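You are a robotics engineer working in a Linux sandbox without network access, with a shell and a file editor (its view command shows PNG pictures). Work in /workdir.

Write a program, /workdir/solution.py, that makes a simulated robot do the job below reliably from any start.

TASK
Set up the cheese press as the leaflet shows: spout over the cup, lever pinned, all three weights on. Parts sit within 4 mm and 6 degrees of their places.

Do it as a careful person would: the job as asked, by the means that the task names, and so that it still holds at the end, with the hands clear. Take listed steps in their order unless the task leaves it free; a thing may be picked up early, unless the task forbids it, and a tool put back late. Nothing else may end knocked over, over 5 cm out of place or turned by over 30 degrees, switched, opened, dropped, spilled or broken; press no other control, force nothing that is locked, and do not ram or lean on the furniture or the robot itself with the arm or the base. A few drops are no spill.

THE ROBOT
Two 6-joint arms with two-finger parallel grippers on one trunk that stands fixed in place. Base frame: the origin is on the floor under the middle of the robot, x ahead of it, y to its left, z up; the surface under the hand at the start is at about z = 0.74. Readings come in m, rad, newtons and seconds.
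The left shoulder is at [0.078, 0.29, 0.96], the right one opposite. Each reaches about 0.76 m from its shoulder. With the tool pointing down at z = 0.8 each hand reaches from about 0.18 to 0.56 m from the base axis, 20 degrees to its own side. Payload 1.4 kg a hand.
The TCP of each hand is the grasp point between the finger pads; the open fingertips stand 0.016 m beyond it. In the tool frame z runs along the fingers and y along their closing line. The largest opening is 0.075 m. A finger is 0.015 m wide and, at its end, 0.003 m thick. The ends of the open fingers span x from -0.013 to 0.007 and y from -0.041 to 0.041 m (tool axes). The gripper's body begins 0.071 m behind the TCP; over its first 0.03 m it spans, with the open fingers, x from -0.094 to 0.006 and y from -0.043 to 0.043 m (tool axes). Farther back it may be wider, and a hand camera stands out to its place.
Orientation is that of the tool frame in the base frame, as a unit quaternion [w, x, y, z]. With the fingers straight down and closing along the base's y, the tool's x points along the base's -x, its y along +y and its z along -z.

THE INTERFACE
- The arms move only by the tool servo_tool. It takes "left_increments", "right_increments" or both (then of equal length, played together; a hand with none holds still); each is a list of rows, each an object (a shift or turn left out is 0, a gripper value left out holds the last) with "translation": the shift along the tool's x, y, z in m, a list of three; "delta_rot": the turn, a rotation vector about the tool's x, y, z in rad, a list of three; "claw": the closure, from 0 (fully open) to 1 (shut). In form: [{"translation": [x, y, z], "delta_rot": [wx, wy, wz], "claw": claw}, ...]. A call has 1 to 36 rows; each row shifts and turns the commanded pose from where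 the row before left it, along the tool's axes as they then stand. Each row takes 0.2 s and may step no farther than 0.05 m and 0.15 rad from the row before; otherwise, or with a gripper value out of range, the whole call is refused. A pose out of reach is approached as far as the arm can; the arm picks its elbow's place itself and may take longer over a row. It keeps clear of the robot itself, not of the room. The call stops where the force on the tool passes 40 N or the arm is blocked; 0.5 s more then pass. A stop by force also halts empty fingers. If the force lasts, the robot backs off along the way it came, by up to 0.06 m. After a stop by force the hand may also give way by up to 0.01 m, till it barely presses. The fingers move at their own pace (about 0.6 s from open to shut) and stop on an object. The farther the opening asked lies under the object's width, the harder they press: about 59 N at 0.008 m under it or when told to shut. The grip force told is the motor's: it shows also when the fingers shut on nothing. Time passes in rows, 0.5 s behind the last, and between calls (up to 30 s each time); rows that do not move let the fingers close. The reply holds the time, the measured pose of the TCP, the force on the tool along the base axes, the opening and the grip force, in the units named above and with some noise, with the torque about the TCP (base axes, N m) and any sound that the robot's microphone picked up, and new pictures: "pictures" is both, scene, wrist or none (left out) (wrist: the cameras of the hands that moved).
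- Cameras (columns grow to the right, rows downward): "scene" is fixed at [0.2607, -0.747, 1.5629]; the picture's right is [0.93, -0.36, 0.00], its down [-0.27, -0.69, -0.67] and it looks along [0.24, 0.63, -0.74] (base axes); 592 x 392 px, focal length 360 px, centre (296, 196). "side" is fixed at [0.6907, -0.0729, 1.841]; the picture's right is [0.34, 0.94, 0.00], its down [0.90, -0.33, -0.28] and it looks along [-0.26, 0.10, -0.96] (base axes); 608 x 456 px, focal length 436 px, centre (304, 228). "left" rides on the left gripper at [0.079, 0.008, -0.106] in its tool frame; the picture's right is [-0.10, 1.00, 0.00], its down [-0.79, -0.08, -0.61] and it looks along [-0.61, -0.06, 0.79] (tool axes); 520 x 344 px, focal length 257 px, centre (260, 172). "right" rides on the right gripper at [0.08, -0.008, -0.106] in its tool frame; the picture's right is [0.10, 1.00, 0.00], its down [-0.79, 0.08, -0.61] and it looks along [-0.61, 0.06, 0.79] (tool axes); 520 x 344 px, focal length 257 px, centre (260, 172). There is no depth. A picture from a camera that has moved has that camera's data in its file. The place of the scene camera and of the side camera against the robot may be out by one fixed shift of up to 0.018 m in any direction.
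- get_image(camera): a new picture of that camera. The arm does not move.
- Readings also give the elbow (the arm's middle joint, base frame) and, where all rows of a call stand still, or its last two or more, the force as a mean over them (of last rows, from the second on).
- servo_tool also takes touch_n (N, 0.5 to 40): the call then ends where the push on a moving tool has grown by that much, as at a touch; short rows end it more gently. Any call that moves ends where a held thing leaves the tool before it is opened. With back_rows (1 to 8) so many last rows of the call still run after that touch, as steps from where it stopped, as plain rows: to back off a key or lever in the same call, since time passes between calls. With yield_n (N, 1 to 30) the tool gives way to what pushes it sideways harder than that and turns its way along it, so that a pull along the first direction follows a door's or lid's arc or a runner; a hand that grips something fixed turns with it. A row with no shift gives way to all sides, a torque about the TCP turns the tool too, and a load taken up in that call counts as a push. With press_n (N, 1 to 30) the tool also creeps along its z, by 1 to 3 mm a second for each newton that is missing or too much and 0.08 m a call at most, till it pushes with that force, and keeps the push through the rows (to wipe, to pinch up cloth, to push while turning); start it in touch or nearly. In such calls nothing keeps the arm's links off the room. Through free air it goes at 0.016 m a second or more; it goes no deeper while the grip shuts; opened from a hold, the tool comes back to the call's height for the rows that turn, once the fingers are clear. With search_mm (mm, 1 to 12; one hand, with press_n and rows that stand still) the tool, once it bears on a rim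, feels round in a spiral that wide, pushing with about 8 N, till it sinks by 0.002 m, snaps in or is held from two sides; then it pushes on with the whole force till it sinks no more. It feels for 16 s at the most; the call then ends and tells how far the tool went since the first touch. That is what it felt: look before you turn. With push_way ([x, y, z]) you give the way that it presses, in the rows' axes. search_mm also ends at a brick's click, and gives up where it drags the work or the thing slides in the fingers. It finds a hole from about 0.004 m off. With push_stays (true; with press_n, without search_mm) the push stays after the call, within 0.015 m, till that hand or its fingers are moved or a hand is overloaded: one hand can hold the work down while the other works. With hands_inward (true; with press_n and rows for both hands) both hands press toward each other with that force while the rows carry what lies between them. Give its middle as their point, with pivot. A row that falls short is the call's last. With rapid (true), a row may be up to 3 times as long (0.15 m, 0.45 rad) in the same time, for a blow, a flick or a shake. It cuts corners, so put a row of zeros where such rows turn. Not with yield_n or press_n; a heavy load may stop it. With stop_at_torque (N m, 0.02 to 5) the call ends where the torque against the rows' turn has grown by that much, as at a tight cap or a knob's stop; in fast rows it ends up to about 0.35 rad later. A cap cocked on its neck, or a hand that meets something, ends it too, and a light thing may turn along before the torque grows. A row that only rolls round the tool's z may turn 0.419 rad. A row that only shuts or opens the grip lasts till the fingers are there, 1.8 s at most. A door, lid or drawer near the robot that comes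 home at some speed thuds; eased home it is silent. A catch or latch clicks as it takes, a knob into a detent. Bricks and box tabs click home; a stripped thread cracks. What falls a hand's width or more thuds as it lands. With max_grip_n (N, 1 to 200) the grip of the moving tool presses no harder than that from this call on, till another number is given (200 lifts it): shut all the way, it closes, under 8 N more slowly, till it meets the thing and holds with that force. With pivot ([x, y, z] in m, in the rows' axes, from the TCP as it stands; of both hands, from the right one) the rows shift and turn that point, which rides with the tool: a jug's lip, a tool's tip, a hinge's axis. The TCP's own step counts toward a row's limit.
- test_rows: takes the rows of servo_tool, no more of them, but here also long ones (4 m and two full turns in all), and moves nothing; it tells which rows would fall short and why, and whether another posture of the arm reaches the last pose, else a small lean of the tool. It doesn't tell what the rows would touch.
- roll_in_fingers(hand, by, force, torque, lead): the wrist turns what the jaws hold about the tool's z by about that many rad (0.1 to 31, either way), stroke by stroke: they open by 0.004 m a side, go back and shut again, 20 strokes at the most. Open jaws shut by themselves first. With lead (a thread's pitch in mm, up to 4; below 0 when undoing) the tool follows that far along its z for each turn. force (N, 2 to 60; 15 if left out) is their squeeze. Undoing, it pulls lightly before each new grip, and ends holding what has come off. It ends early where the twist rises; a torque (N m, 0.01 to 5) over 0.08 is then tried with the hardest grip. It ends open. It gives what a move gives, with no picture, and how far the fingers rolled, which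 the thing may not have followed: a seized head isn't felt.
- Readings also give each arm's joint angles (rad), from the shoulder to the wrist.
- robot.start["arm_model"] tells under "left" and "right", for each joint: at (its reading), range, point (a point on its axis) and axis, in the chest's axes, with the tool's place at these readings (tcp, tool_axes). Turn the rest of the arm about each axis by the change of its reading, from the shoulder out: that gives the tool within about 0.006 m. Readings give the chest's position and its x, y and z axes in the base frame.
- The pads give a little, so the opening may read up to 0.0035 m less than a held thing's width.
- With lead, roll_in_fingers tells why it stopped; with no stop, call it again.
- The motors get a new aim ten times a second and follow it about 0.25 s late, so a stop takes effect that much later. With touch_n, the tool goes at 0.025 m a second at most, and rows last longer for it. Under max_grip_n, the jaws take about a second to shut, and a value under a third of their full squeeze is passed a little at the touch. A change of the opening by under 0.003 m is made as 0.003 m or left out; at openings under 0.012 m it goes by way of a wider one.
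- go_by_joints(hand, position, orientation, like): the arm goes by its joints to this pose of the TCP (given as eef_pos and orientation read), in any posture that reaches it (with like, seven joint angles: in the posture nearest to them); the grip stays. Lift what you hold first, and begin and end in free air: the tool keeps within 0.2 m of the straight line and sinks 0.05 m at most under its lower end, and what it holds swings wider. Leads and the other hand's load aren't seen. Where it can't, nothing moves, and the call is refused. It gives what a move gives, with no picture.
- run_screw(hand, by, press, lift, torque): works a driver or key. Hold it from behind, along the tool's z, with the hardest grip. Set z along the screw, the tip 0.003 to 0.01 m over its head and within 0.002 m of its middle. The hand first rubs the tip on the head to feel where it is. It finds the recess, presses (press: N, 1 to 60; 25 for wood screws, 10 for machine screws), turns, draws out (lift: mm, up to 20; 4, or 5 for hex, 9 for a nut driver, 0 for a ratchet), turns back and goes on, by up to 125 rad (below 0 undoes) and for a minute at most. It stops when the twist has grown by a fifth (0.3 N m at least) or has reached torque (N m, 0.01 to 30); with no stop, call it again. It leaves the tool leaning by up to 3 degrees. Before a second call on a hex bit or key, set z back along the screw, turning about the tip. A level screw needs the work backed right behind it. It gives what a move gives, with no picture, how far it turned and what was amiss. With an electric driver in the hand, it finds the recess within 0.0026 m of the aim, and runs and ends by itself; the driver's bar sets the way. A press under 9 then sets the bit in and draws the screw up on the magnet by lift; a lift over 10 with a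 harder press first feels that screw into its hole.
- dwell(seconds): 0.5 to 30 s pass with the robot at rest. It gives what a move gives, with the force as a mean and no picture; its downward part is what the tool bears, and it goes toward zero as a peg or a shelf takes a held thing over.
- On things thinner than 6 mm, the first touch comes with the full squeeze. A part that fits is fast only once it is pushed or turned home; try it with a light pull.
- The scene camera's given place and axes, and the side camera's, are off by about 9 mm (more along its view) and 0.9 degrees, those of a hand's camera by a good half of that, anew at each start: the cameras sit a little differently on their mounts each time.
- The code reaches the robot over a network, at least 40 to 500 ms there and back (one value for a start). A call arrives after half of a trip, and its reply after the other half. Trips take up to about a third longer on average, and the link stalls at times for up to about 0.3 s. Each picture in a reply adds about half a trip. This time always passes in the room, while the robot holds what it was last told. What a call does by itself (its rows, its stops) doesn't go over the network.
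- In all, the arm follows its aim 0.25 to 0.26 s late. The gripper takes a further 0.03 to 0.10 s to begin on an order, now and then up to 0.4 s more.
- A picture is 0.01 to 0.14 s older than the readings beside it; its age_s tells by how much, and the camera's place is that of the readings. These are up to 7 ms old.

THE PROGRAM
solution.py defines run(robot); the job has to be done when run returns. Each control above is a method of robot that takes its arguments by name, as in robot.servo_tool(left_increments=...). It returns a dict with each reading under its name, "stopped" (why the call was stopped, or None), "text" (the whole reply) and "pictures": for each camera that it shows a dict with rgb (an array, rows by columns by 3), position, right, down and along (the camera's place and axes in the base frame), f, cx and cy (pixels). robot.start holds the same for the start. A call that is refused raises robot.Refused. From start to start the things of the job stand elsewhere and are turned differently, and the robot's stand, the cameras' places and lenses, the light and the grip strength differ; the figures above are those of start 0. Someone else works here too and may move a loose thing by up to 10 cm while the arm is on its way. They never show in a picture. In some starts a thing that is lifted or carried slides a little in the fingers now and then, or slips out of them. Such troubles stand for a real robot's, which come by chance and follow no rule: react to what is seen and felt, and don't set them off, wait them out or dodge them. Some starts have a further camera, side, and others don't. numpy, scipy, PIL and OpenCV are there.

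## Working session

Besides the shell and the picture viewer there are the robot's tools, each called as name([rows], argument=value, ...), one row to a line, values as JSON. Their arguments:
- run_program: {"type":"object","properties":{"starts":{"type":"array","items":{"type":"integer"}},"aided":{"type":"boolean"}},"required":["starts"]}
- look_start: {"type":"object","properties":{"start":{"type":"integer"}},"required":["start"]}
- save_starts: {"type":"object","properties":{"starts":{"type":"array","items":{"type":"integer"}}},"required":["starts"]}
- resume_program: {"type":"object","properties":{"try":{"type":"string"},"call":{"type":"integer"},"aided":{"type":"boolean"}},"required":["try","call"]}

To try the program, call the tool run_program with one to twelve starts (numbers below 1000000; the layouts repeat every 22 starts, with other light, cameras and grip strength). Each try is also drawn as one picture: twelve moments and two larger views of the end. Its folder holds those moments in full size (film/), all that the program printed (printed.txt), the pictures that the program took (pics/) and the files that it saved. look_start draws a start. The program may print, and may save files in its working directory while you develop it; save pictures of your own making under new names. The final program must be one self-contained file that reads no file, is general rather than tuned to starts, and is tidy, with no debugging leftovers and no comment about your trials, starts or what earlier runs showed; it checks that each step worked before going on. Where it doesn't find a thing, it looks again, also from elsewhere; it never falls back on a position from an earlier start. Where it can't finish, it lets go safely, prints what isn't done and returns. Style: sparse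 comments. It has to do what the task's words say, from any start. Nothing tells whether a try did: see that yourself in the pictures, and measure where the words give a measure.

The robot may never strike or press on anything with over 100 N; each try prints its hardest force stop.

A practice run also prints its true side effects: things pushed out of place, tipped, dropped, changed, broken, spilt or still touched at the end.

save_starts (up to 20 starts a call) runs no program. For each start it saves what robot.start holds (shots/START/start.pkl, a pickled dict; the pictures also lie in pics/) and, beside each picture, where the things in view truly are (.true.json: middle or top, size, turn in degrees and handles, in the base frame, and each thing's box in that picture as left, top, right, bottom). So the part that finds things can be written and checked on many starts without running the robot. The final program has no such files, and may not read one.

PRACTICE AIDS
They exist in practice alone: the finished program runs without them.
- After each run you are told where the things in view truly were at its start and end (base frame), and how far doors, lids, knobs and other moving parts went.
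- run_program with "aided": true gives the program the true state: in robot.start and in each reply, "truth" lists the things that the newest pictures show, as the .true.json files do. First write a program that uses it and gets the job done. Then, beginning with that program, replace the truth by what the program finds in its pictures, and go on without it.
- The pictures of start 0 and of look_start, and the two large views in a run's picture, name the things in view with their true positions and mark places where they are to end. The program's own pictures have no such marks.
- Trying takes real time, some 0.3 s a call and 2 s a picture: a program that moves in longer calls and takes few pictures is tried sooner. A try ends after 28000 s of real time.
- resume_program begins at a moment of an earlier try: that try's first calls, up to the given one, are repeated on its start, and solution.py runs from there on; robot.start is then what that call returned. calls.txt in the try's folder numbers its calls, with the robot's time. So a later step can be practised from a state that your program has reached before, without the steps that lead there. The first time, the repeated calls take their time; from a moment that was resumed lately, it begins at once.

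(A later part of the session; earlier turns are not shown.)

```bash
cd /workdir; cat src/a_geometry.py src/c_world.py src/d_body.py
```

```text
"""Assembles the cheese press with two arms, guided by the hand cameras."""
import functools
import itertools
import math
from collections import namedtuple
from contextlib import suppress

import cv2
import numpy as np
from scipy.linalg import block_diag
from scipy.sparse.csgraph import dijkstra
from scipy.spatial import ConvexHull
from scipy.spatial.distance import cdist
from scipy.spatial.transform import Rotation

MM = 1e-3
DEG = math.pi / 180
TABLE = 0.74
UP = np.array([0.0, 0.0, 1.0])
EYE = np.eye(4)
norm = np.linalg.norm


class Trouble(Exception):
    """A step did not work out."""


# ---------------------------------------------------------------- geometry

def rot(axis, angle):
    """Poses that turn about a coordinate axis; angle may be an array."""
    angle = np.asarray(angle, float)
    T = np.zeros(angle.shape + (4, 4))
    a, b = (axis + 1) % 3, (axis + 2) % 3
    T[..., axis, axis] = T[..., 3, 3] = 1
    T[..., a, a] = T[..., b, b] = np.cos(angle)
    T[..., b, a] = np.sin(angle)
    T[..., a, b] = -T[..., b, a]
    return T


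def pose(p=(0, 0, 0), R=None):
    p = np.asarray(p, float)
    R = np.eye(3) if R is None else R
    T = np.zeros(np.broadcast_shapes(p.shape[:-1], R.shape[:-2]) + (4, 4))
    T[..., :3, :3], T[..., :3, 3], T[..., 3, 3] = R, p, 1
    return T


def shift(x=0.0, y=0.0, z=0.0):
    return pose((x * MM, y * MM, z * MM))


def inv(T):
    R = np.swapaxes(T[..., :3, :3], -1, -2)
    return pose(-(R @ T[..., :3, 3:])[..., 0], R)


def apply(T, P):
    if T.ndim == 2:
        return P @ T[:3, :3].T + T[:3, 3]
    return P @ np.swapaxes(T[..., :3, :3], -1, -2) + T[..., None, :3, 3]


def nudge(twist):
    twist = np.asarray(twist, float)
    return pose(twist[..., :3], Rotation.from_rotvec(twist[..., 3:].copy()).as_matrix())


def twist_of(T):
    return np.concatenate([T[..., :3, 3], Rotation.from_matrix(T[..., :3, :3].copy()).as_rotvec()], -1)


def turn_of(T):
    return np.arccos(np.clip((T[..., 0, 0] + T[..., 1, 1] + T[..., 2, 2] - 1) / 2, -1, 1))


def skew(v):
    K = np.zeros(np.shape(v)[:-1] + (3, 3))
    K[..., 0, 1], K[..., 0, 2], K[..., 1, 2] = -v[..., 2], v[..., 1], -v[..., 0]
    return K - np.swapaxes(K, -1, -2)


def adjoint(T):
    A = np.zeros((6, 6))
    A[:3, :3] = A[3:, 3:] = T[:3, :3]
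    A[:3, 3:] = skew(T[:3, 3]) @ T[:3, :3]
    return A


def unit(v):
    return v / (norm(v, axis=-1, keepdims=True) + 1e-12)


def grid(*axes):
    return np.stack(np.meshgrid(*axes, indexing='ij'), -1).reshape(-1, len(axes)).astype(float)


def between(A, B, n):
    """Poses on the straight way from A to B, without A."""
    return A @ nudge(np.outer(np.arange(1, n + 1) / n, twist_of(inv(A) @ B)))


# -------------------------------------------------------------- kinematics

HALF = math.pi / 2
LOW = np.array([-2.583, -1.536, 0.24, -1.536, 0.035, -2.059])
HIGH = np.array([3.019, 2.059, 3.054, 1.536, 3.107, 2.059])
UPPER, FORE, BEND, DROP = 0.264, math.hypot(0.245, 0.06), math.atan2(0.245, 0.06), 0.074
DOWN = rot(1, math.pi)
FLANGE = DOWN @ shift(44, 0, 166.3)


def heading(yaw, pitch, roll=0.0):
    """A tool pointing down, pitched forward and yawed, then rolled about its fingers; in degrees."""
    return rot(2, yaw * DEG) @ rot(1, -pitch * DEG) @ DOWN @ rot(2, roll * DEG)


def chain(side, q):
    """The six link frames and the tool frame."""
    q = np.moveaxis(np.asarray(q, float), -1, 0)
    steps = [(shift(60, -300 * side, 960), rot(2, side * q[0])), (shift(20), rot(1, q[1])),
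             (shift(z=264), rot(1, q[2] - HALF)), (shift(245, 0, 60), rot(1, q[3] - HALF)),
             (shift(z=-74), rot(0, -side * (q[4] - HALF))), (EYE, rot(2, -side * q[5]))]
    frames, T = [], EYE
    for offset, turn in steps:
        T = T @ offset @ turn
        frames.append(T)
    return frames + [T @ FLANGE]


def joints_for(side, T):
    """Inverse kinematics; toward a pose that is too far away, the arm is all but stretched."""
    W = T @ inv(FLANGE)
    w = W[..., :3, 3] - [0.06, -0.3 * side, 0.96]
    azimuth = np.arctan2(w[..., 1], w[..., 0])
    M = rot(2, -azimuth)[..., :3, :3] @ W[..., :3, :3]
    sway = np.arcsin(np.clip(-M[..., 1, 2], -1, 1))
    pitch = np.arctan2(M[..., 0, 2], M[..., 2, 2])
    roll = np.arctan2(M[..., 1, 0], M[..., 1, 1])
    r = np.hypot(w[..., 0], w[..., 1]) - 0.02 + DROP * np.sin(pitch)
    z = w[..., 2] + DROP * np.cos(pitch)
    k = np.clip((r * r + z * z - UPPER ** 2 - FORE ** 2) / (2 * UPPER * FORE), -0.99, 0.986)
    fold = np.arccos(k)
    shoulder = np.arctan2(r, z) - np.arctan2(FORE * np.sin(fold), UPPER + FORE * k)
    elbow = fold - BEND + HALF
    return np.stack([side * azimuth, shoulder, elbow, pitch - shoulder - elbow + math.pi,
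                     HALF - side * sway, -side * roll], -1)


def hinges(side):
    return zip((2, 1, 1, 1, 0, 2), (side, 1, 1, 1, -side, -side))


def jacobian(side, frames):
    """Twist of the tool, in its own frame, for each joint."""
    back = inv(frames[6])
    return np.stack([sign * adjoint(back @ T)[:, 3 + axis] for T, (axis, sign) in zip(frames, hinges(side))], 1)


def twisting(side, frames, force, point, link=6):
    """The torque that a force at a point of some link puts on each joint."""
    at = frames[link][..., :3, :] @ np.r_[point, 1]
    return np.stack([(j <= link) * sign * (np.cross(at - T[..., :3, 3], force) * T[..., :3, axis]).sum(-1)
                     for j, (T, (axis, sign)) in enumerate(zip(frames, hinges(side)))], -1)


def slack(q):
    """Distance from the nearest joint limit or singular posture."""
    room = np.minimum(q - LOW, HIGH - q) - [0, 0, 0.21, 0, 0.2, 0]
    ahead = UPPER * np.sin(q[..., 1]) - FORE * np.cos(q[..., 1] + q[..., 2] + BEND) + DROP * np.sin(q[..., 1:4].sum(-1))
    return np.nan_to_num(np.minimum(room.min(-1), 5 * (ahead - 0.03)), nan=-1.0)


# ----------------------------- one Kalman filter over both arms and all things

def spread(mm, degrees):
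    return np.diag(np.r_[np.broadcast_to(mm, 3) * MM, np.broadcast_to(degrees, 3) * DEG] ** 2)


class Frame:
    """A pose that rides on a parent frame; six states hold its error."""

    def __init__(self, world, local, cov, parent=None):
        self.world, self.local, self.parent = world, local, parent
        self.slot = world.reserve(cov)
        world.frames.append(self)

    @property
    def pose(self):
        return self.parent.pose @ self.local if self.parent else self.local

    def sway(self):
        """Twist of this frame for each state of the filter."""
        J = adjoint(inv(self.local)) @ self.parent.sway() if self.parent else np.zeros((6, len(self.world.cov)))
        J[:, self.slot] += np.eye(6)
        return J

    def sway_against(self, other):
        return self.sway() - adjoint(inv(self.pose) @ other.pose) @ other.sway() if other else self.sway()

    def doubt(self, other=None):
        J = self.sway_against(other)
        return J @ self.world.cov @ J.T

    def correct(self, step):
        self.local = self.local @ nudge(step[self.slot])

    def remap(self, J):
        F = np.eye(J.shape[1])
        F[self.slot] = J
        self.world.cov = F @ self.world.cov @ F.T

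    def loosen(self, cov, axes=None):
        """Allows for a motion, given along the axes of another pose."""
        if axes is not None:
            A = adjoint(inv(self.pose) @ axes)
            cov = A @ cov @ A.T
        self.world.cov[self.slot, self.slot] += cov

    def attach(self, parent):
        self.remap(self.sway_against(parent))
        self.local, self.parent = inv(parent.pose) @ self.pose if parent else self.pose, parent

    def reset(self, local, cov, parent=None):
        self.world.cov[self.slot] = self.world.cov[:, self.slot] = 0
        self.world.cov[self.slot, self.slot] = cov
        self.local, self.parent = local, parent


class Thing(Frame):
    def __init__(self, world, name, kind):
        super().__init__(world, EYE, spread(1, 1))
        self.name, self.kind, self.shape = name, kind, SHAPES[kind]
        self.known = self.fitted = self.awkward = False
        self.share, self.votes, self.origin = None, 0.0, None
        self.turns = rot(1 if kind == 'pin' else 2, np.linspace(0, 2 * math.pi, SYMMETRY.get(kind, 1), endpoint=False))

    @property
    def middle(self):
        return apply(self.pose, self.shape.middle)

    @property
    def holder(self):
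        return self.parent if isinstance(self.parent, Arm) else None

    @property
    def reversed(self):
        """Whether the pictures speak for its lying end for end."""
        return self.votes < -8

    def unsettle(self, mm, degrees):
        self.loosen(spread(mm, degrees), pose(self.middle))


LINK_MASSES = [(1, (0, 0, 0.13), 1.3), (2, (0.12, 0, 0.055), 1.0), (3, (0.02, 0, -0.05), 0.85), (6, (-0.04, 0, -0.1), 0.6)]
PLAYING, PLAY = [0, 4], np.array([0.14, 0.09]) * DEG
STIFFNESS = np.array([80, 80, 80, 10, 10, 10])
FRICTION, TURNABOUT = np.array([2, 7, 3.5, 4, 6, 3]) * 1e-3, 0.003
DRIFT = spread(0.85, 0.14)


class Arm(Frame):
    """The true tool frame: joint offsets, backlash, sag, a shifted and leaning foot, and a drifting rest."""

    def __init__(self, world, name, start):
        super().__init__(world, EYE, DRIFT)
        self.name, self.side = name, 1 if name == 'right' else -1
        self.play, self.drag, self.held, self.q = np.zeros(2), np.zeros(6), None, None
        frames = chain(self.side, np.delete(start[name + '_joint angles'], 2))
        self.foot, self.rest = pose(frames[0][:3, 3]), self.torques(frames)
        self.errors = np.r_[np.zeros(6), PLAY * 0.75, 0.8e-3, 0.4e-3, 4e-3, 0, 0, 0, 0, -0.5 * DEG, 0]
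        L = np.diag(np.r_[np.array([0.5, 0.6, 0.9, 3.8, 2.2, 3.8]) * DEG, PLAY / 3, 0.4e-3, 1.2e-3, 3e-3,
                          [6 * MM] * 3, 0.3 * DEG, 0.5 * DEG, 0])
        L[11:14, :6] = -frames[6][:3, :3] @ jacobian(self.side, frames)[:3] @ L[:6, :6]
        self.error_slot = world.reserve(L @ L.T)
        self.read(start)
        self.command, self.lead, self.barred = self.reading, np.zeros(6), []
        self.home = joints_for(self.side, pose((0.29, -0.44 * self.side, 1.03)) @ heading(0, 10))
        picture = start['pictures'][name]
        axes = Rotation.from_matrix(np.c_[picture['right'], picture['down'], picture['along']]).as_matrix()
        mount = inv(chain(self.side, self.q)[6]) @ pose(picture['position'], axes)
        self.camera = Frame(world, mount, spread((3.5, 3.5, 6.5), 0.35), self)
        self.lens = picture['f'], np.array([picture['cx'], picture['cy']]) - 0.5, np.array(picture['rgb'].shape[1::-1])
        logs = np.log(cv2.blur(picture['rgb'], (7, 7))[::4, ::4].reshape(-1, 3) + 4.0)
        green = logs[:, 1] - np.maximum(logs[:, 0], logs[:, 2] + 0.1)
        self.table = np.median(logs[green > np.percentile(green, 85)], 0).astype(np.float32)

    def read(self, reply, passed=()):
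        q = np.delete(reply[self.name + '_joint angles'], 2)
        frames = chain(self.side, q)
        w, x, y, z = reply[self.name + '_orientation']
        told = pose(reply[self.name + '_eef_pos'], Rotation.from_quat([x, y, z, w]).as_matrix())
        trust = np.array([3.5] * 3 + [0.7] * 3)
        J = jacobian(self.side, frames) * trust[:, None]
        q = q + np.linalg.solve(J.T @ J + np.eye(6), J.T @ (trust * twist_of(inv(frames[6]) @ told)))
        for step in np.diff(passed, axis=0):
            self.drag = np.clip(self.drag + step / FRICTION, -1, 1)
        if self.q is not None:
            self.travel([np.where(np.abs(p - q) > 0.012, p, np.nan) for p in passed] + [q])
        self.q, self.width = q, reply[self.name + '_width']
        self.reading = chain(self.side, q)[6]
        self.refresh()

    def travel(self, path):
        last, length = self.q, 0.0
        for q in path:
            q = np.where(np.isnan(q), last, q)
            self.play = np.clip(self.play - (q - last)[PLAYING] / PLAY, -1, 1)
            last, length = q, length + norm(q - last)
        keep = math.exp(-length / 1.5)
        self.local = nudge(keep * twist_of(self.local))
        self.world.cov[self.slot] *= keep
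        self.world.cov[:, self.slot] *= keep
        self.loosen((1 - keep ** 2) * DRIFT + spread(0.12, 0.03))

    def load(self, frames):
        """The torques that bear the held thing."""
        if not self.held:
            return np.zeros(6)
        return twisting(self.side, frames, 9.81 * MASS[self.held.kind] * UP, apply(self.held.local, self.held.shape.centre))

    def torques(self, frames):
        """Gravity's torque on the three joints that bear most of it."""
        own = sum(twisting(self.side, frames, -9.81 * mass * UP, at, link) for link, at, mass in LINK_MASSES)
        return (own - self.load(frames))[1:4]

    def aim(self, q, force=np.zeros(3), point=np.zeros(3)):
        """The poses to command so that the soft joints come to the postures q, bear the load and push with a force."""
        frames, drags = chain(self.side, q), [self.drag]
        for step in np.diff(np.vstack([self.q, q]), axis=0):
            drags.append(np.clip(drags[-1] + step / TURNABOUT, -1, 1))
        torques = self.load(frames) + twisting(self.side, frames, force, point)
        return chain(self.side, q + torques / STIFFNESS + FRICTION * np.reshape(drags[1:], q.shape))[6]

    def refresh(self):
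        self.gains = np.eye(6, 11)
        self.gains[PLAYING, [6, 7]] = self.play
        self.gains[[1, 2, 3], [8, 9, 10]] = self.torques(chain(self.side, self.q)) - self.rest
        self.offset = self.gains @ self.errors[:11]
        self.lean = self.foot @ nudge(self.errors[11:]) @ inv(self.foot)
        self.links = self.frames(self.q)
        self.tool = self.links[6] @ self.local

    def frames(self, q):
        return [self.lean @ T for T in chain(self.side, q + self.offset)]

    def solve(self, T):
        """Joint readings at which the tool truly stands at T."""
        return joints_for(self.side, inv(self.lean) @ T @ inv(self.local)) - self.offset

    @property
    def emptied(self):
        return self.width < max(self.gripped - 6 * MM, self.gripped / 2)

    @property
    def parked(self):
        return np.abs(self.q - self.home).max() < 0.1

    @property
    def pose(self):
        return self.tool

    def sway(self):
        J = super().sway()
        J[:, self.error_slot] = np.c_[jacobian(self.side, self.links) @ self.gains, adjoint(inv(self.tool) @ self.foot)]
        return J

    def correct(self, step):
        super().correct(step)
        self.errors = self.errors + step[self.error_slot]
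        self.refresh()


MASS = {'cup': 0.02, 'pan': 0.08, 'mold': 0.14, 'follower': 0.05, 'post': 0.09, 'bar': 0.09, 'plunger': 0.02,
        'lever': 0.05, 'pin': 0.04, 'spindle': 0.04, 'weight': 0.2}
SYMMETRY = {'cup': 24, 'mold': 24, 'follower': 24, 'post': 2, 'bar': 2, 'plunger': 2, 'pin': 6, 'spindle': 24, 'weight': 24}
NAMES = ['base', 'leaflet', 'bar', 'mold', 'pan', 'follower', 'lever', 'rack', 'post', 'cup', 'weight 1', 'weight 2',
         'weight 3', 'plunger', 'spindle', 'pin']  # in the order of searching: what a thing may be mistaken for comes first


class World:
    def __init__(self, start):
        self.cov, self.frames = np.zeros((0, 0)), []
        self.left, self.right = self.arms = [Arm(self, name, start) for name in ('left', 'right')]
        self.things = {name: Thing(self, name, name.split()[0]) for name in NAMES}
        self.base = self.things['base']
        self.random, self.top = np.random.default_rng(0), None

    def reserve(self, cov):
        n = len(self.cov)
        self.cov = np.pad(self.cov, (0, len(cov)))
        self.cov[n:, n:] = cov
        return slice(n, len(self.cov))

    def known(self):
        return [thing for thing in self.things.values() if thing.known]

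    def other(self, arm):
        return self.left if arm is self.right else self.right

    def learn(self, frame, other, information, gradient):
        """Takes in a measurement of the frame's twist against another frame, or against the room."""
        def relative():
            return inv(other.pose) @ frame.pose if other else frame.pose

        before, total = relative(), np.zeros(len(self.cov))
        for _ in range(4):
            J = frame.sway_against(other)
            across = self.cov @ J.T
            gain = across @ np.linalg.inv(np.eye(6) + information @ J @ across)
            step = gain @ (gradient - information @ (twist_of(inv(before) @ relative()) - J @ total)) - total
            total += step
            for each in self.frames:
                each.correct(step)
            if np.abs(step).max() < 0.004:
                break
        self.cov = self.cov - gain @ information @ across.T
        self.cov = (self.cov + self.cov.T) / 2

    def assume(self, frame, other, T, cov):
        """Takes in that the frame stands at the pose T, as nearly as cov says in its own axes."""
        information = np.linalg.inv(cov)
        self.learn(frame, other, information, information @ twist_of(inv(frame.pose) @ T))


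# ------------------------------------------- the robot's own room, as spheres

def beads(a, b, radius, n):
    return np.c_[np.linspace(a, b, n), np.full(n, radius)] * MM


FINGER = Shape(Block([(7, 0, 15), (-8, 0, 13.5), (7, 2, 14), (8, 6.3, -15), (8, 0, -15), (-28, 0, -15)], BLACK),
               Block([(8, 6.3, -15), (8, 0, -15), (-28, 0, -15), (9.5, 19.5, -51), (9.5, 19.5, -71), (9.5, 0, -71),
                      (-66, 0, -71), (-66, 19.5, -71)], BLACK), box((-94, 9), (-36, 20), (-95, -70), BLACK))
FINGER_OUTLINE = np.array([(-40, 0, -35), (-7.9, 0, 13.2), (5.2, 0, 14.7), (6.9, 2.1, 13.4), (8, 6.3, -15.1),
                           (9.7, 19.5, -51.1)]) * MM
FINGER_BEADS = np.concatenate([beads((front - r, r, z), (back + r, r, z), r, n) for z, r, front, back, n in [
    (14.5, 1.5, 6, -11, 5), (10.5, 2, 7.5, -13, 5), (5.5, 2.5, 7.5, -14, 5), (0, 3, 7.5, -18, 5), (-6, 4, 8, -23, 5),
    (-13, 5, 8, -29, 5), (-22, 6.5, 9, -36, 5), (-32, 8, 9, -45, 5), (-44, 10.5, 10, -56, 4), (-58, 13, 10, -80, 5),
    (-78, 12, 10, -96, 5)]])
HAND_BEADS = np.concatenate([beads((-10, y, -86), (-78, y, -86), 21, 4) for y in (-28, 0, 28)] + [
    beads((-44, 0, -112), (-44, 0, -166), 42, 3), beads((10, 0, -122), (55, 0, -116), 15, 3),
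    beads((82, -7, -109), (82, 7, -109), 19, 2)])
ARM_BEADS = [(1, beads((0, 0, 60), (0, 0, 264), 46, 5)), (2, beads((20, 0, 50), (245, 0, 60), 42, 6)),
             (3, beads((0, 0, -10), (35, 0, -74), 44, 3))]
SHELF = Shape(box((-110, 160), 435, (785, 880), DARK), rod(45, (0, 1700), DARK, shift(-40)))
HAND = np.r_[FINGER_BEADS, FINGER_BEADS * [1, -1, 1, 1], HAND_BEADS]
SPREADING = np.outer(np.repeat((0.5, -0.5, 0), (len(FINGER_BEADS), len(FINGER_BEADS), len(HAND_BEADS))), (0, 1, 0))
RADII = np.concatenate([b[:, 3] for _, b in ARM_BEADS] + [HAND[:, 3]])
LINKS, WIDEST = len(RADII) - len(HAND), 0.075
GIRTH = RADII + 0.016 * (np.arange(len(RADII)) < LINKS)  # as the robot's guard has the arms


def hand_beads(T, width):
    return apply(T, HAND[:, :3] + np.multiply.outer(width, SPREADING))


def body_beads(frames, width):
    """Centres of the spheres of a whole arm; those of the links come first."""
    return np.concatenate([apply(frames[link], b[:, :3]) for link, b in ARM_BEADS] + [hand_beads(frames[6], width)], -2)


def finger_poses(T, width):
    return [T @ np.diag([1.0, side, 1, 1]) @ pose((0, width / 2, 0)) for side in (1, -1)]
```

```bash
cd /workdir; cat src/f_search.py; cat t_mock.py; cat dev/hooks.py
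```

```text
# ----------------------------------------------------------- finding things

LIKENESS = np.array([
    # green pale red brass black white blue dark hidden
    [1, 0, 0, 0, 0, 0, 0, 0, 0],
    [-2.5, 1, -0.1, 0.3, -0.4, 0.2, -0.4, 0.2, 0],
    [-2.5, 0.15, 1, 0, -0.3, -0.4, -0.4, 0.8, 0],
    [-1.2, 0.1, 0, 1.3, -0.3, -0.2, -0.4, 0.2, 0],
    [-2.5, -0.3, -0.4, -0.4, 1, 0, 0, -0.1, 0],
    [-2.5, 0.5, -0.4, -0.2, 0.1, 1, -0.4, -0.2, 0],
    [-2.0, 0.6, -0.4, -0.4, 0.3, 0.7, 1.8, -0.1, 0],
    [-2.5, 0.2, 0.7, -0.1, 0.2, -0.4, -0.4, 1, 0],
    [1, 1, 1, 1, 1, 1, 1, 1, 0],
    [-0.8, 0.2, -0.4, -0.2, 0.5, 1.4, -0.4, -0.2, 0]], np.float32)
LOOKALIKES = {'lever': [shift(z=10) @ rot(2, a) @ rot(0, b) @ shift(z=-10) for a, b in grid((0, math.pi), (0, HALF))],
              'post': [shift(z=z) @ rot(0, a) @ rot(2, b) for z, a in ((0, 0), (182, math.pi)) for b in (0, HALF)],
              'plunger': [EYE, rot(2, HALF)], 'rack': [EYE, rot(2, math.pi)]}


class Top:
    """The outline of as much of the table as has been seen."""

    def __init__(self, views, earlier=None):
        P = [earlier.corners] if earlier else [[(0.35, 0), (0.4, 0), (0.35, 0.05)]]
        for view in views:
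            ground = view.ground(4 * np.argwhere(view.green()[::4, ::4]))
            P.append(ground[norm(ground - view.pose[:2, 3], axis=1) < 0.9])
        P = np.concatenate(P)
        outline = cv2.convexHull(P[P[:, 0] > 0.12].astype(np.float32))
        hull = ConvexHull(cv2.approxPolyDP(outline, 0.003, True)[:, 0])
        self.corners, self.sides = hull.points[hull.vertices], hull.equations

    def beyond(self, P):
        return (P[..., :2] @ self.sides[:, :2].T + self.sides[:, 2]).max(-1)


@functools.lru_cache(None)
def resting_poses(shape):
    """The ways in which a shape can lie on a flat top."""
    if shape is SHAPES['pin']:
        return shape.upright @ rot(1, np.arange(6) * 60 * DEG)
    points = shape.edges[:, 0]
    hull, poses = ConvexHull(points), []
    for corners, (*normal, offset) in zip(points[hull.simplices], hull.equations):
        shares = np.linalg.lstsq((corners - shape.centre).T, normal, rcond=None)[0]
        if shares.min() > -1e-6 and all(T[2, :3] @ normal > -0.99 for T in poses):
            poses.append(pose(-offset * UP, Rotation.align_vectors([-UP], [normal])[0].as_matrix()))
    return np.array(poses)


class Clues:
    """The colours in some pictures that neither the robot nor the known things account for."""

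    def __init__(self, views, thing):
        self.views, self.thing, self.shape, self.random = views, thing, thing.shape, thing.world.random
        self.tints, self.rays, self.top = sorted(set(thing.shape.tints)), [], Top(views, thing.world.top)
        self.leaflet = thing.world.things['leaflet']
        main = np.bincount(thing.shape.tints).argmax()
        self.maps = [self.paint(view, thing, main) for view in views]
        self.rays = np.concatenate(self.rays)

    def paint(self, view, thing, main):
        def cover(solid, T):
            C = apply(inv(view.pose) @ T, solid.rows[:, 0])
            uv, mask = view.pixels(C[C[:, 2] > 0.02]) / 2, np.zeros_like(labels)
            if len(uv) > 2:
                cv2.fillConvexPoly(mask, cv2.convexHull(uv.round().astype(np.int32)), 1)
            return cv2.dilate(mask, None) > 0

        plain, screens = view.labels()[::2, ::2], view.screens(thing)
        labels, pixels = plain.copy(), np.argwhere(np.isin(plain, (PALE, RED, DARK, BLACK)))
        labels[tuple(pixels[self.top.beyond(view.ground(2 * pixels)) > -0.004].T)] = HIDDEN
        if thing.kind == 'post' and self.leaflet.known:
            screens = [screen for screen in screens if screen[0] is not self.leaflet.shape]
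            paper = cover(self.leaflet.shape.solids[0], self.leaflet.pose)
            labels[paper] = np.where(plain == WHITE, GREEN, plain)[paper]
        for shape, T, _ in screens:
            for solid in shape.solids:
                alike = (LIKENESS[solid.tint] > 0.1) | (shape in (FINGER, SHELF))
                labels[cover(solid, T) & alike[labels]] = HIDDEN
        C = apply(inv(view.pose), view.beads)
        for (u, v), r in zip(view.pixels(C[C[:, 2] > 0.05]) / 2, (view.f * RADII / C[:, 2])[C[:, 2] > 0.05]):
            cv2.circle(labels, (int(u), int(v)), int(0.6 * r), HIDDEN, -1)
        D = view.rays(2 * np.argwhere(LIKENESS[main][labels] > 0.75))
        self.rays.append(np.stack(np.broadcast_arrays(view.pose[:3, 3], D), 1)[D[:, 2] < -0.1])
        maps = cv2.GaussianBlur(LIKENESS[[GREEN, HIDDEN] + self.tints].T[labels], (0, 0), 0.7)
        return np.pad(maps, ((1, 1), (1, 1), (0, 0)))

    def hints(self, cells):
        """How much of the thing's colour is seen at each place, from 0 to 1."""
        eye, D = np.moveaxis(self.rays[::1 + len(self.rays) // 3000], 1, 0)
        spots = eye + D * (TABLE + 0.015 - eye[:, 2:]) / D[:, 2:]
        counts = np.sqrt((cdist(cells, spots) < 0.03).sum(1))
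        return counts / (counts.max() + 1)

    def merit(self, T, n=40, m=40, skin=None):
        """How well the colours fit each of the poses, at n points inside and m around."""
        P = apply(T, np.r_[self.shape.skin[:n] if skin is None else skin, self.shape.halo[:m]]).astype(np.float32)
        layer = 2 + np.searchsorted(self.tints, self.shape.tints[:n])
        total, seen, free = 0, 1.0, P[:, n:, 2] < TABLE
        for view, maps in zip(self.views, self.maps):
            C = apply(inv(view.pose).astype(np.float32), P)
            u, v = np.moveaxis(np.clip(view.pixels(C) / 2 + 1.5, 0, view.size // 2 + 1).astype(int), -1, 0)
            total = total + maps[v[:, :n], u[:, :n], layer].mean(1)
            seen = seen + maps[v[:, :n], u[:, :n], 1].mean(1)
            free = np.maximum(free, maps[v[:, n:], u[:, n:], 0])
        sunk = (np.minimum(P[:, :n, 2] - TABLE, clearances(self.thing, P[:, :n, None], 0)) < -2 * MM).mean(1)
        sunk += 0.3 * (self.top.beyond(P[:, :8]) > 0.02).mean(1)
        return total / seen * (1 + 1 / len(self.views)) + 0.6 * free.mean(1) - 3 * sunk

    def varied(self, T, merit, toll):
        """Orders poses by merit, less a toll for each better one at the same place."""
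        cell = np.round(apply(T, self.shape.middle[None])[:, 0, :2] / 0.05) @ [100, 1]
        order = np.lexsort((-merit, cell))
        rank = np.arange(len(T)) - np.searchsorted(cell[order], cell[order])
        return order[np.argsort(toll * rank - merit[order])]

    def possible(self, T, near):
        middle = apply(T, self.shape.middle[None])[:, 0]
        possible = (self.top.beyond(middle) < 0) & (near is None or norm(middle - near, axis=1) < 0.25)
        if self.leaflet.known:
            x, y, _ = apply(inv(self.leaflet.pose), middle).T
            possible &= ((y < -0.01) | (np.abs(x) > 0.21)) & (middle[:, 0] < 0.8)
        return possible

    def guesses(self, attitudes, height, free, near):
        """Poses that fit the colours; free, from 0 to 1, is how far they may stray from the attitudes and the height."""
        n, random = 50000, self.random
        if not len(self.rays):
            return []
        T = rot(2, random.uniform(0, 2 * math.pi, n)) @ attitudes[random.integers(len(attitudes), size=n)]
        if free:
            T = nudge(np.c_[np.zeros((n, 3)), random.normal(0, 0.7 * free, (n, 3)) * random.random((n, 1)) ** 2]) @ T
            T[:, 2, 3] += height + 0.06 * free * random.random(n) ** 1.5 - apply(T, self.shape.skin[:20])[..., 2].min(1)
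        T[:, 2, 3] += TABLE
        point = apply(T, self.shape.skin[random.integers(len(self.shape.skin), size=n), None])[:, 0]
        eye, D = np.moveaxis(self.rays[random.integers(len(self.rays), size=n)], 1, 0)
        T[:, :3, 3] += eye + D * ((point[:, 2] - eye[:, 2]) / D[:, 2])[:, None] - point
        T = T[self.possible(T, near)]
        T = T[self.varied(T, random.random(len(T)), 0.005)[:16000 if self.shape.radius > 0.06 or free else 4000]]
        if not len(T):
            return []
        T = T[self.varied(T, self.merit(T, 7, 1), 0.01)[:1500]]
        merit = self.merit(T, 25, 15)
        axes = np.array([1, 1, free] + [1.2 / self.shape.radius * a for a in (free, free, 1)])
        wide = max(10, self.shape.radius / MM / 5)
        for size in np.geomspace(wide, 1.3, 11 if free else 7):
            keep = 60 if size > 9 else 30 if size > 4 else 12
            T = T[self.varied(T, merit, 0.06)[:keep]]
            twists = random.standard_normal((500 // keep, len(T), 6)) * axes * size * MM
            twists[0] = 0
            about = pose(apply(T, self.shape.middle[None])[:, 0])
            T = about @ nudge(twists.reshape(-1, 6)).reshape(-1, len(T), 4, 4) @ inv(about) @ T
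            merit = (self.merit(T.reshape(-1, 4, 4)) + self.possible(T.reshape(-1, 4, 4), near) - 1).reshape(T.shape[:2])
            T, merit = T[merit.argmax(0), np.arange(T.shape[1])], merit.max(0)
        if self.shape is SHAPES['pan']:
            turned = T[:, None] @ rot(2, np.arange(0, 360, 6) * DEG)
            spout = grid((-6, 0, 6), (-70, -80, -88, -96), (7,)) * MM
            T = turned[np.arange(len(T)), self.merit(turned.reshape(-1, 4, 4), 12, 1, spout).reshape(len(T), -1).argmax(1)]
            merit = self.merit(T)
        best = []
        for i in np.argsort(-merit):
            marks = apply(T[i], self.shape.skin[:30])
            if all(np.abs(self.shape.distance(apply(inv(B), marks))).max() > 6 * MM for B in best):
                best.append(T[i])
        return best[:3]


def fit(views, thing, T, cov, most=200):
    """Lays a thing's edges onto those in several pictures; gives the pose and the share of edges found."""
    for doubt in (cov, cov / 4):
        sights = [v.sight(thing.shape, T, v.screens(thing), most) for v in views]
        sights = [s for s in sorted(sights, key=lambda s: -s.weight.sum())[:4] if s.weight.sum() > 25]
        if not sights:
            return T, 0.0
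        views, doubt = [s.eye for s in sights], about_middle(thing.shape, T, doubt)
        z = align(sights, doubt, anneal(sights, doubt, thing.world.random, 1500))[0]
        T = T @ nudge(z)
    slip = about_middle(thing.shape, T, spread(1.3, 0.4))
    shares = [align([s], slip, z, z)[3] for s in sights]
    return T, np.average(shares, weights=[s.weight.sum() ** 0.5 for s in sights])


def fit_roughly(view, thing, T):
    """The same for each quarter turn, with a camera that may be askew by some degrees."""
    ray = np.r_[unit(apply(T, thing.shape.middle) - view.pose[:3, 3]), 0, 0, 0]
    cov = spread(12, 4) + np.outer(ray, ray) * 0.02 ** 2
    fits = [fit([view], thing, turned, cov) for turned in T @ rot(2, np.arange(4) * HALF)]
    fits.append(fit([view], thing, max(fits, key=lambda f: f[1])[0], cov))
    return max(fits, key=lambda f: f[1])


def clearances(thing, P, far=0.035):
    """The room between each row of points and the other known things."""
    gaps = [gaps_to(t.shape, t.pose, P, 0, far) for t in thing.world.known() if t is not thing]
    return np.minimum.reduce(gaps + [np.full(P.shape[:-2], far)])


def settled(shape, T):
    """The nearest pose in which a shape rests on the table, how far it sinks to get there and how far it tips."""
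    rests = resting_poses(shape)
    rest, at = rests[np.argmax(rests[:, 2, :3] @ T[2, :3])], apply(T, shape.centre)
    sink, lean = at[2] - TABLE - apply(rest, shape.centre)[2], np.cross(T[:3, :3] @ rest[2, :3], UP)
    return pose(at - sink * UP) @ nudge(np.r_[0, 0, 0, lean]) @ pose(-at) @ T, abs(sink), norm(lean)


Find = namedtuple('Find', 'merit share pose')


def find(views, thing, near=None, roughly=False):
    """Looks for a thing in pictures, anywhere on the table; tells whether it was found."""
    shape, clues, found = thing.shape, Clues(views, thing), []
    rests, turn = resting_poses(shape), min(10, 0.35 / shape.radius)
    over = pose(shape.middle) @ rot(1 if thing.kind == 'pan' else 0, math.pi) @ pose(-shape.middle)

    def judge(T, cov, most=200):
        T, share = fit_roughly(views[0], thing, T) if roughly else fit(views, thing, T, cov, most)
        if free and clearances(thing, apply(T, shape.probes)) > 6 * MM:
            T, share = fit(views, thing, settled(shape, T)[0], spread((6, 6, 0.7), (0.3, 0.3, turn)), most)
        toppled = T[2, 2] < 0.5 and thing.kind in ('cup', 'pan', 'mold', 'follower')
        return Find(share + 0.5 * clues.merit(T[None], 150, 150)[0] - 0.04 * min(stage, 2) - 0.1 * toppled, share, T)

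    def best(finds):
        return max(finds, key=lambda f: f.merit, default=Find(0, 0, EYE))

    fallen = [(rests, 0, 0), (rests, 0.017, 0.12), (rests, 0, 1), (rests, 0, 1)]
    for stage, (attitudes, height, free) in enumerate([(shape.upright[None], 0, 0)] + fallen * (thing.kind in MASS)):
        cov = spread(4, turn) if free else spread((4, 4, 0.7), (0.3, 0.3, turn))
        found.append(best(judge(T, cov) for T in clues.guesses(attitudes, height, free, near)))
        if thing.kind in LOOKALIKES and found[-1].merit > 0.3:
            found[-1] = best(judge(found[-1].pose @ S, cov * (1.5 if free else 0.15), 700) for S in LOOKALIKES[thing.kind])
        if found[-1].pose[2, 2] < -0.9:
            found.append(judge(found[-1].pose @ over, cov))
        if best(found).merit > (1.25 if thing.kind == 'spindle' else 1.0):
            break
    merit, share, T = best(found)
    if merit < max(0.88, 1.38 - share) or share < (0.7 if roughly else 0.4):
        return False
    if thing.kind in ('bar', 'lever', 'weight') and T[2, 2] < -0.2:
        T = T @ over
    if roughly:
        camera = views[0].arm.camera
        thing.reset(inv(camera.pose) @ T, about_middle(shape, T, spread(3, 0.7)), camera)
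        thing.attach(None)
    else:
        thing.reset(T, about_middle(shape, T, spread(2, min(3, 0.12 / shape.radius))))
    thing.known, thing.fitted, thing.share, thing.votes = True, False, share, 0.0
    lay_down(thing, 12 if roughly else 1)
    return True


def lay_down(thing, leeway=1):
    """Takes in that a thing rests on the table, where it nearly seems to."""
    T, sink, lean = settled(thing.shape, thing.pose)
    if sink < 3 * MM * leeway and lean < min(0.06, 3 * MM / thing.shape.radius) * leeway:
        A = adjoint(inv(thing.pose) @ pose(apply(thing.pose, thing.shape.centre)))
        thing.world.assume(thing, None, T, A @ spread((500, 500, 0.3), (0.1, 0.1, 90)) @ A.T)
"""t_mock.py L...: the whole job on a kinematic stand-in, without vision; prints troubles"""
from t_plan import *
import S as M, traceback
V=os.environ.get('V')
class Mock:
    class Refused(Exception): pass
    def __init__(s,job): s.job=job; s.clock=0; s.cmd={a:chain(a.side,a.q)[6] for a in job.world.arms}; s.width={a:.075 for a in job.world.arms}; s.q={a:a.q for a in job.world.arms}
    def servo_tool(s,max_grip_n=None,**k):
        r={'stopped':None}
        assert len({len(v) for v in k.values()})==1
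        for a in s.cmd:
            for row in k.get(a.name+'_increments',[]):
                t=np.r_[row.get('translation',[0]*3),row.get('delta_rot',[0]*3)]
                if norm(t[:3])>.05 or norm(t[3:])>.15: raise s.Refused('step %s'%t)
                s.cmd[a]=s.cmd[a]@nudge(t); q=joints_for(a.side,s.cmd[a])
                if not ((q>LOW)&(q<HIGH)).all(): r['reach']=1; break
                q=q-a.load(chain(a.side,q))/STIFFNESS; s.q[a]=q-np.clip(q-s.q[a],-FRICTION,FRICTION)
                f=getattr(s.job,'fit',None)
                if f and f.arm is a:
                    T=a.frames(s.q[a])[6]@a.local; gap=-(apply(inv(s.job.seat(f.step))@T,f.marks)-f.step.marks).mean(0)@f.step.way if a.held else 0
                    if -.02<gap<0 and norm((T@f.thing.local)[:3,3]-s.job.seat(f.step)[:3,3])<.02: s.q[a]=a.solve(pose(gap*f.way)@T)
                if 'claw' in row: s.width[a]=.075*(1-row['claw']) or s.job.expect
            T=chain(a.side,s.q[a])[6]; x,y,z,w=Rotation.from_matrix(T[:3,:3]).as_quat()
            r.update({a.name+'_joint angles':np.insert(s.q[a],2,0),a.name+'_eef_pos':T[:3,3],a.name+'_orientation':[w,x,y,z],a.name+'_width':s.width[a]})
        s.clock+=.2*len(next(iter(k.values())))+.9
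        return r
class MJ(Job):
    def look(s,arm,*wanted):
        for t in wanted: t.share=.9
        s.robot.clock+=.3; return list(wanted)
    def take(s,arm,thing,berth,*a):
        s.expect=berth.width; s.say('take',thing,arm); return super().take(arm,thing,berth,*a)
    def recover(s,thing,e): s.out.append('TROUBLE %s: %s @%s'%(thing.name,e,'<'.join(f.name for f in traceback.extract_tb(e.__traceback__)[:0:-1][:4]))); super().recover(thing,e)
    def put_down(s,arm,thing,*a): s.say('down',thing,arm); return super().put_down(arm,thing,*a)
    def seek(s,thing,*a): s.out.append('SEEK '+thing.name); thing.known=True
    def look_over(s,things,*a): return things
    def set_free(s,arm,berth,parent=None):
        t=arm.held; f=getattr(s,'fit',None); g=f and f.thing is t and f.gap
        T=t.pose; super().set_free(arm,berth,parent)
        if g and abs(g)<.004: t.local=inv(t.parent.pose)@pose(g*f.way)@T
    def say(s,what,thing,arm):
        if V: s.out.append('%s %s %s %.0f'%(what,thing.name[:3],arm.name[0],s.robot.clock))
    def mount(s,step,aside=False):
        if aside: s.out.append('ASIDE '+step.name)
        return super().mount(step,aside)
_run=Fit.run
def _r(s):
    s.job.fit=s
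    try: return _run(s)
    finally: s.job.fit=None
Fit.run=_r
_mv=Fit.move
Fit.move=lambda s,gap,offset=EYE,push=0.,sideways=np.zeros(3): _mv(s,gap,offset,push*1e-3,sideways*1e-3)
def mock(s):
    w=world_of(s); j=MJ.__new__(MJ); j.robot=type('R',(),{'start':tl.start(s)}); MJ.__init__(j,j.robot); j.world=w; j.out=[]
    for a in w.arms: a.command=a.reading=chain(a.side,a.q)[6]; a.width=.075
    j.robot=Mock(j); return j
def mock_from(path,L=0):
    from lv import checkpoint
    j=mock(L); j.world=w=checkpoint(path).world
    for a in w.arms: a.command=a.reading=chain(a.side,a.q)[6]; a.lead=np.zeros(6)
    j.robot=Mock(j)
    for a in w.arms: j.robot.width[a]=a.width
    return j
def finish_mock(j,tag=''):
    t0=time.process_time()
    try: j.assemble(); j.finish()
    except Trouble as e: j.out.append('STOP %s'%e)
    except Exception: j.out.append(traceback.format_exc()[-900:])
    o=[x for i,x in enumerate(j.out) if x not in j.out[:i]]
    print('%s %.0fs cpu %.0f left %s | '%(tag,j.robot.clock,time.process_time()-t0,[st.name for st in STEPS if not j.world.things[st.name].fitted][:1])+' | '.join(o),flush=True)
if __name__=='__main__':
  for s in map(int,sys.argv[1:]):
    t0=time.process_time(); j=mock(s)
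    for t in j.world.things.values():
        if not t.known and t.name!='rack': j.out.append('unknown '+t.name)
    try: j.assemble(); j.finish()
    except Trouble as e: j.out.append('STOP %s'%e)
    except Exception: j.out.append(traceback.format_exc()[-900:])
    o=[x for i,x in enumerate(j.out) if x not in j.out[:i]]
    print('L%d %.0fs cpu %.0f left %s | '%(s,j.robot.clock,time.process_time()-t0,[st.name for st in STEPS if not j.world.things[st.name].fitted][:1])+' | '.join(o),flush=True)
import re, resource, pickle as _pickle, time as _time, traceback as _tb, os as _os
cv2.setNumThreads(1)
np.set_printoptions(precision=1, suppress=True, linewidth=200)
RESUME = UPTO = None
LIMIT, PATCH = 1500, ''
_NAME = {'cheese press base': 'base', 'guide post': 'post', 'cross bar': 'bar', 'plunger': 'plunger', 'press lever': 'lever', 'pivot pin': 'pin', 'weight spindle': 'spindle', 'iron weight': 'weight', 'follower': 'follower', 'whey cup': 'cup', 'curd mold': 'mold', 'drip pan': 'pan'}
_tap = None


def say(*a):
    if _tap and a[0] is not None: print('%4d %6.1f' % (_tap.n, _tap.clock), *a, file=_tap.text, flush=True)


class Tap:
    def __init__(s, robot):
        global _tap
        s.robot, s.start, s.Refused, s.n, s.clock, s.last = robot, robot.start, robot.Refused, 0, 0, robot.start
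        s.f, s.text, _tap = open('log.pkl', 'wb'), open('log.txt', 'w'), s
        s.keep('start', {}, robot.start)

    def keep(s, *rec):
        _pickle.dump((s.n, *rec), s.f); s.f.flush()

    def __getattr__(s, name):
        def call(**k):
            if s.clock > LIMIT: raise SystemExit
            r = getattr(s.robot, name)(**k)
            s.n += 1; s.clock = r.get('clock', s.clock); s.last = {**s.last, **r}
            s.keep(name, k, {**r, 'pictures': {c: {**p, 'rgb': cv2.imencode('.jpg', p['rgb'], [1, 97, cv2.IMWRITE_JPEG_SAMPLING_FACTOR, cv2.IMWRITE_JPEG_SAMPLING_FACTOR_444])[1]} for c, p in r.get('pictures', {}).items()}})
            extra = {x: v for x, v in r.items() if v and not x.startswith(('left_', 'right_', 'chest')) and x not in ('clock', 'text', 'pictures', 'truth') and 'allow a turn' not in x and not x.startswith('stop') or x == 'stopped' and v}
            if extra: say('   !!', name, extra)
            return r
        return call


def _wrap(owner, name, before=None, after=None):
    f = owner[name] if isinstance(owner, dict) else getattr(owner, name)
    def g(*a, **k):
        if before: say(before(*a, **k))
        t0 = _time.process_time()
        r = f(*a, **k)
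        if after: say(after(r, *a, **k), '[%.1fs]' % (_time.process_time() - t0) if _time.process_time() - t0 > 1.5 else '')
        return r
    owner.__setitem__(name, g) if isinstance(owner, dict) else setattr(owner, name, g)


def _err(t):
    c = [np.array(x['centre']) for x in _tap.last.get('truth') or [] if _NAME.get(x['name']) == t.kind]
    if not c: return ''
    e = min((t.middle - x for x in c), key=norm) * 1e3
    return '(%.1f %.1f %.1f)' % tuple(e) if norm(e) > 1.5 or t.holder else ''


def _looked(seen, job, arm, *wanted):
    w = job.world
    _tap.keep('look', arm.name, dict(cam=arm.camera.pose, tools=[a.tool for a in w.arms], beads=[body_beads(a.links, a.width) for a in w.arms], things={t.name: t.pose for t in w.known()}))
    return '    look %s ' % arm.name[0] + ' '.join('%s%s%.0f%s' % (t.name[:3], ':' if t in seen else '?', 100 * (getattr(t, 'share', 0) or 0), _err(t)) for t in w.things.values() if t in seen or t in wanted)


def _glid(r, job, arm, T, *a, **k):
    f = _tap.last[arm.name + '_contact_force']
    return '      glide %s off %s lead %s F %s' % (arm.name[0], apart(T, arm.tool) * 1e3, arm.lead[:3] * 1e3, np.array(f))


def _at(arm, T): return '%s (%.3f %.3f %.3f) pitch %.0f' % (arm.name, *T[:3, 3], math.acos(-T[2, 2]) / DEG)


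_g = globals()
_wrap(Pilot, 'look', after=_looked)
_wrap(Pilot, 'glide', after=_glid)
_wrap(Pilot, 'travel', after=lambda r, j, arm, *a: '    travel ' + _at(arm, arm.tool))
_wrap(Pilot, 'grip', after=lambda r, j, arm, o, **k: '    grip %s %.1f -> %.1f mm %.0f N' % (arm.name, o * 1e3, arm.width * 1e3, _tap.last[arm.name + '_finger_force']))
_wrap(Pilot, 'mislay', lambda j, t: '  MISLAID ' + t.name)
_wrap(Pilot, 'seek', lambda j, t, *a, **k: '  SEEK ' + t.name)
_wrap(_g, 'regain', after=lambda r, v, t: '  REGAIN %s %s' % (t.name, r))
_wrap(Job, 'inspect', lambda j: 'STEP inspect')
_wrap(Pilot, 'calibrate', after=lambda r, j, a: '  calibrated %s dq %s t %s base %s' % (a.name, a.errors[:6] / DEG, a.errors[11:14] * 1e3, _err(j.world.base)))
_wrap(_g, 'find', after=lambda r, v, t, *a, **k: '  find %s %s %s tilt %.0f %s %.2f' % (t.name, r, t.middle * 1e3, math.acos(min(1, t.pose[2, 2])) / DEG, _err(t) if r else '', getattr(t, 'share', 0) or 0))
_wrap(_g, 'plan', after=lambda m, t, *a, **k: '  plan %s: %s cost %.1f %s' % (t.name, m.kind, m.cost, _at(m.arm, t.pose @ m.first.grip)) if m else '  plan None')
_wrap(Job, 'recover', lambda j, t, e: '  TROUBLE %s: %s' % (t.name, e))
_wrap(Job, 'misfit', after=lambda r, j, t, s: '  misfit %s %.1f mm %.1f %.1f deg' % (t.name, r[0] * 1e3, r[1] / DEG, r[2] / DEG) if r[0] < .03 else None)
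_wrap(Job, 'look_over', lambda j, t, *a: '  LOOK_OVER ' + t[0].name)
_wrap(PinFit, 'thread', lambda f: '  THREAD', lambda r, f: '  threaded %s %s' % (r, _fitlog(f)))
def _fitlog(f): return 'gap %.1f off %s F %s' % (f.gap * 1e3, apart(f.target(f.gap), f.arm.tool) * 1e3, np.array(_tap.last[f.arm.name + '_contact_force']))
_wrap(Pilot, 'shove', after=lambda r, j, m, *a: '      shove F %s' % [np.array(_tap.last[x.name + '_contact_force']) for x in m[0]] if len(next(iter(m[-1].values()))) > 1 and next(iter(m[-1].values()))[1].any() else None)
_wrap(Fit, 'press', after=lambda r, f, *a: '      press %s %s' % (a, _fitlog(f)))
for _n in ('slide', 'tip_in', 'enter'): _wrap(Fit, _n, after=lambda r, f, *a, _n=_n: '    %s %s %s' % (_n, r, _fitlog(f)))
_wrap(Fit, 'run', lambda f: '  FIT %s %s' % (f.thing.name, f.arm.name))
_wrap(Fit, 'withdraw', lambda f: '  WITHDRAW %s gap %.1f' % (f.thing.name, f.gap * 1e3))
for _n in ('take', 'put_down', 'hand_over'): _wrap(Job, _n, lambda j, a, t, *x, _n=_n: '  %s %s %s' % (_n.upper(), t.name, a.name))


class _P(_pickle.Pickler):
    def persistent_id(s, o):
        if isinstance(o, type) and _g.get(o.__name__) is o and o.__module__ == Job.__module__: return 'c' + o.__name__
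        if isinstance(o, Shape): return 's' + next(k for k, v in SHAPES.items() if v is o)
        if isinstance(o, (Tap, View)): return 'r'


class _U(_pickle.Unpickler):
    def persistent_load(s, i): return _g[i[1:]] if i[0] == 'c' else SHAPES[i[1:]] if i[0] == 's' else None


_mount = Job.mount


def _mount_saved(job, step, *a, **k):
    if UPTO and not a and STEPS.index(step) >= UPTO: raise SystemExit
    with open('ck_%d_%.2f.pkl' % (_tap.n, _tap.clock), 'wb') as f: _P(f).dump((_tap.n, job))
    say('STEP', step.name + '(aside)' * bool(a))
    r = _mount(job, step, *a, **k)
    say('DONE' if r else 'FAILED', step.name)
    return r


Job.mount, _run, _clear, _Job = _mount_saved, run, Job.clear_the_way, Job


def run(robot):
    tap = Tap(robot)
    try:
        if robot.start['clock'] > 0:
            import glob
            found = [p for p in glob.glob('/workdir/runs/*_start%s/ck_*_*.pkl' % re.search(r'start(\d+)', _os.getcwd()).group(1)) if abs(float(p[:-4].split('_')[-1]) - robot.start['clock']) < 0.9]
            tap.n, job = min((_U(open(p, 'rb')).load() for p in ([RESUME] if RESUME else found)), key=lambda c: sum(norm(a.q - np.delete(robot.start[a.name + '_joint angles'], 2)) for a in c[1].world.arms))
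            say('resume', robot.start['clock'], [norm(a.q - np.delete(robot.start[a.name + '_joint angles'], 2)) for a in job.world.arms])
            tap.clock = robot.start['clock']; exec(PATCH)
            job.robot, job.views = tap, []
            for a in job.world.arms: a.__dict__.setdefault('drag', np.zeros(6)); a.__dict__.setdefault('barred', [])
            Job.survey, Job.__new__, Job.__init__ = (lambda j: None), (lambda c, r: job), (lambda j, r: None)
            type(job).clear_the_way = _clear if not job.world.things['cup'].fitted else lambda j: None
            _run(tap)
        else:
            _run(tap)
    except SystemExit:
        pass
    except Exception:
        say(_tb.format_exc()); print(_tb.format_exc()[-600:])
    say('END cpu %.0f mem %d' % (_time.process_time(), resource.getrusage(0).ru_maxrss / 1e3))
Thing.awkward = False
Thing.votes = 0
_wrap(Job, 'check_load', after=lambda r, j, a: '  CHECKED %.2f' % a.held.share if a.held.share < .6 or j.views[-1].arm is not a else None)
def _fs(view, pan, _f=follow_spout):
    T = pan.local; _f(view, pan)
    if pan.local is not T: say('  SPOUT turned %.0f' % (twist_of(inv(T) @ pan.local)[5] / DEG))
follow_spout = _fs
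Thing.origin = None
```

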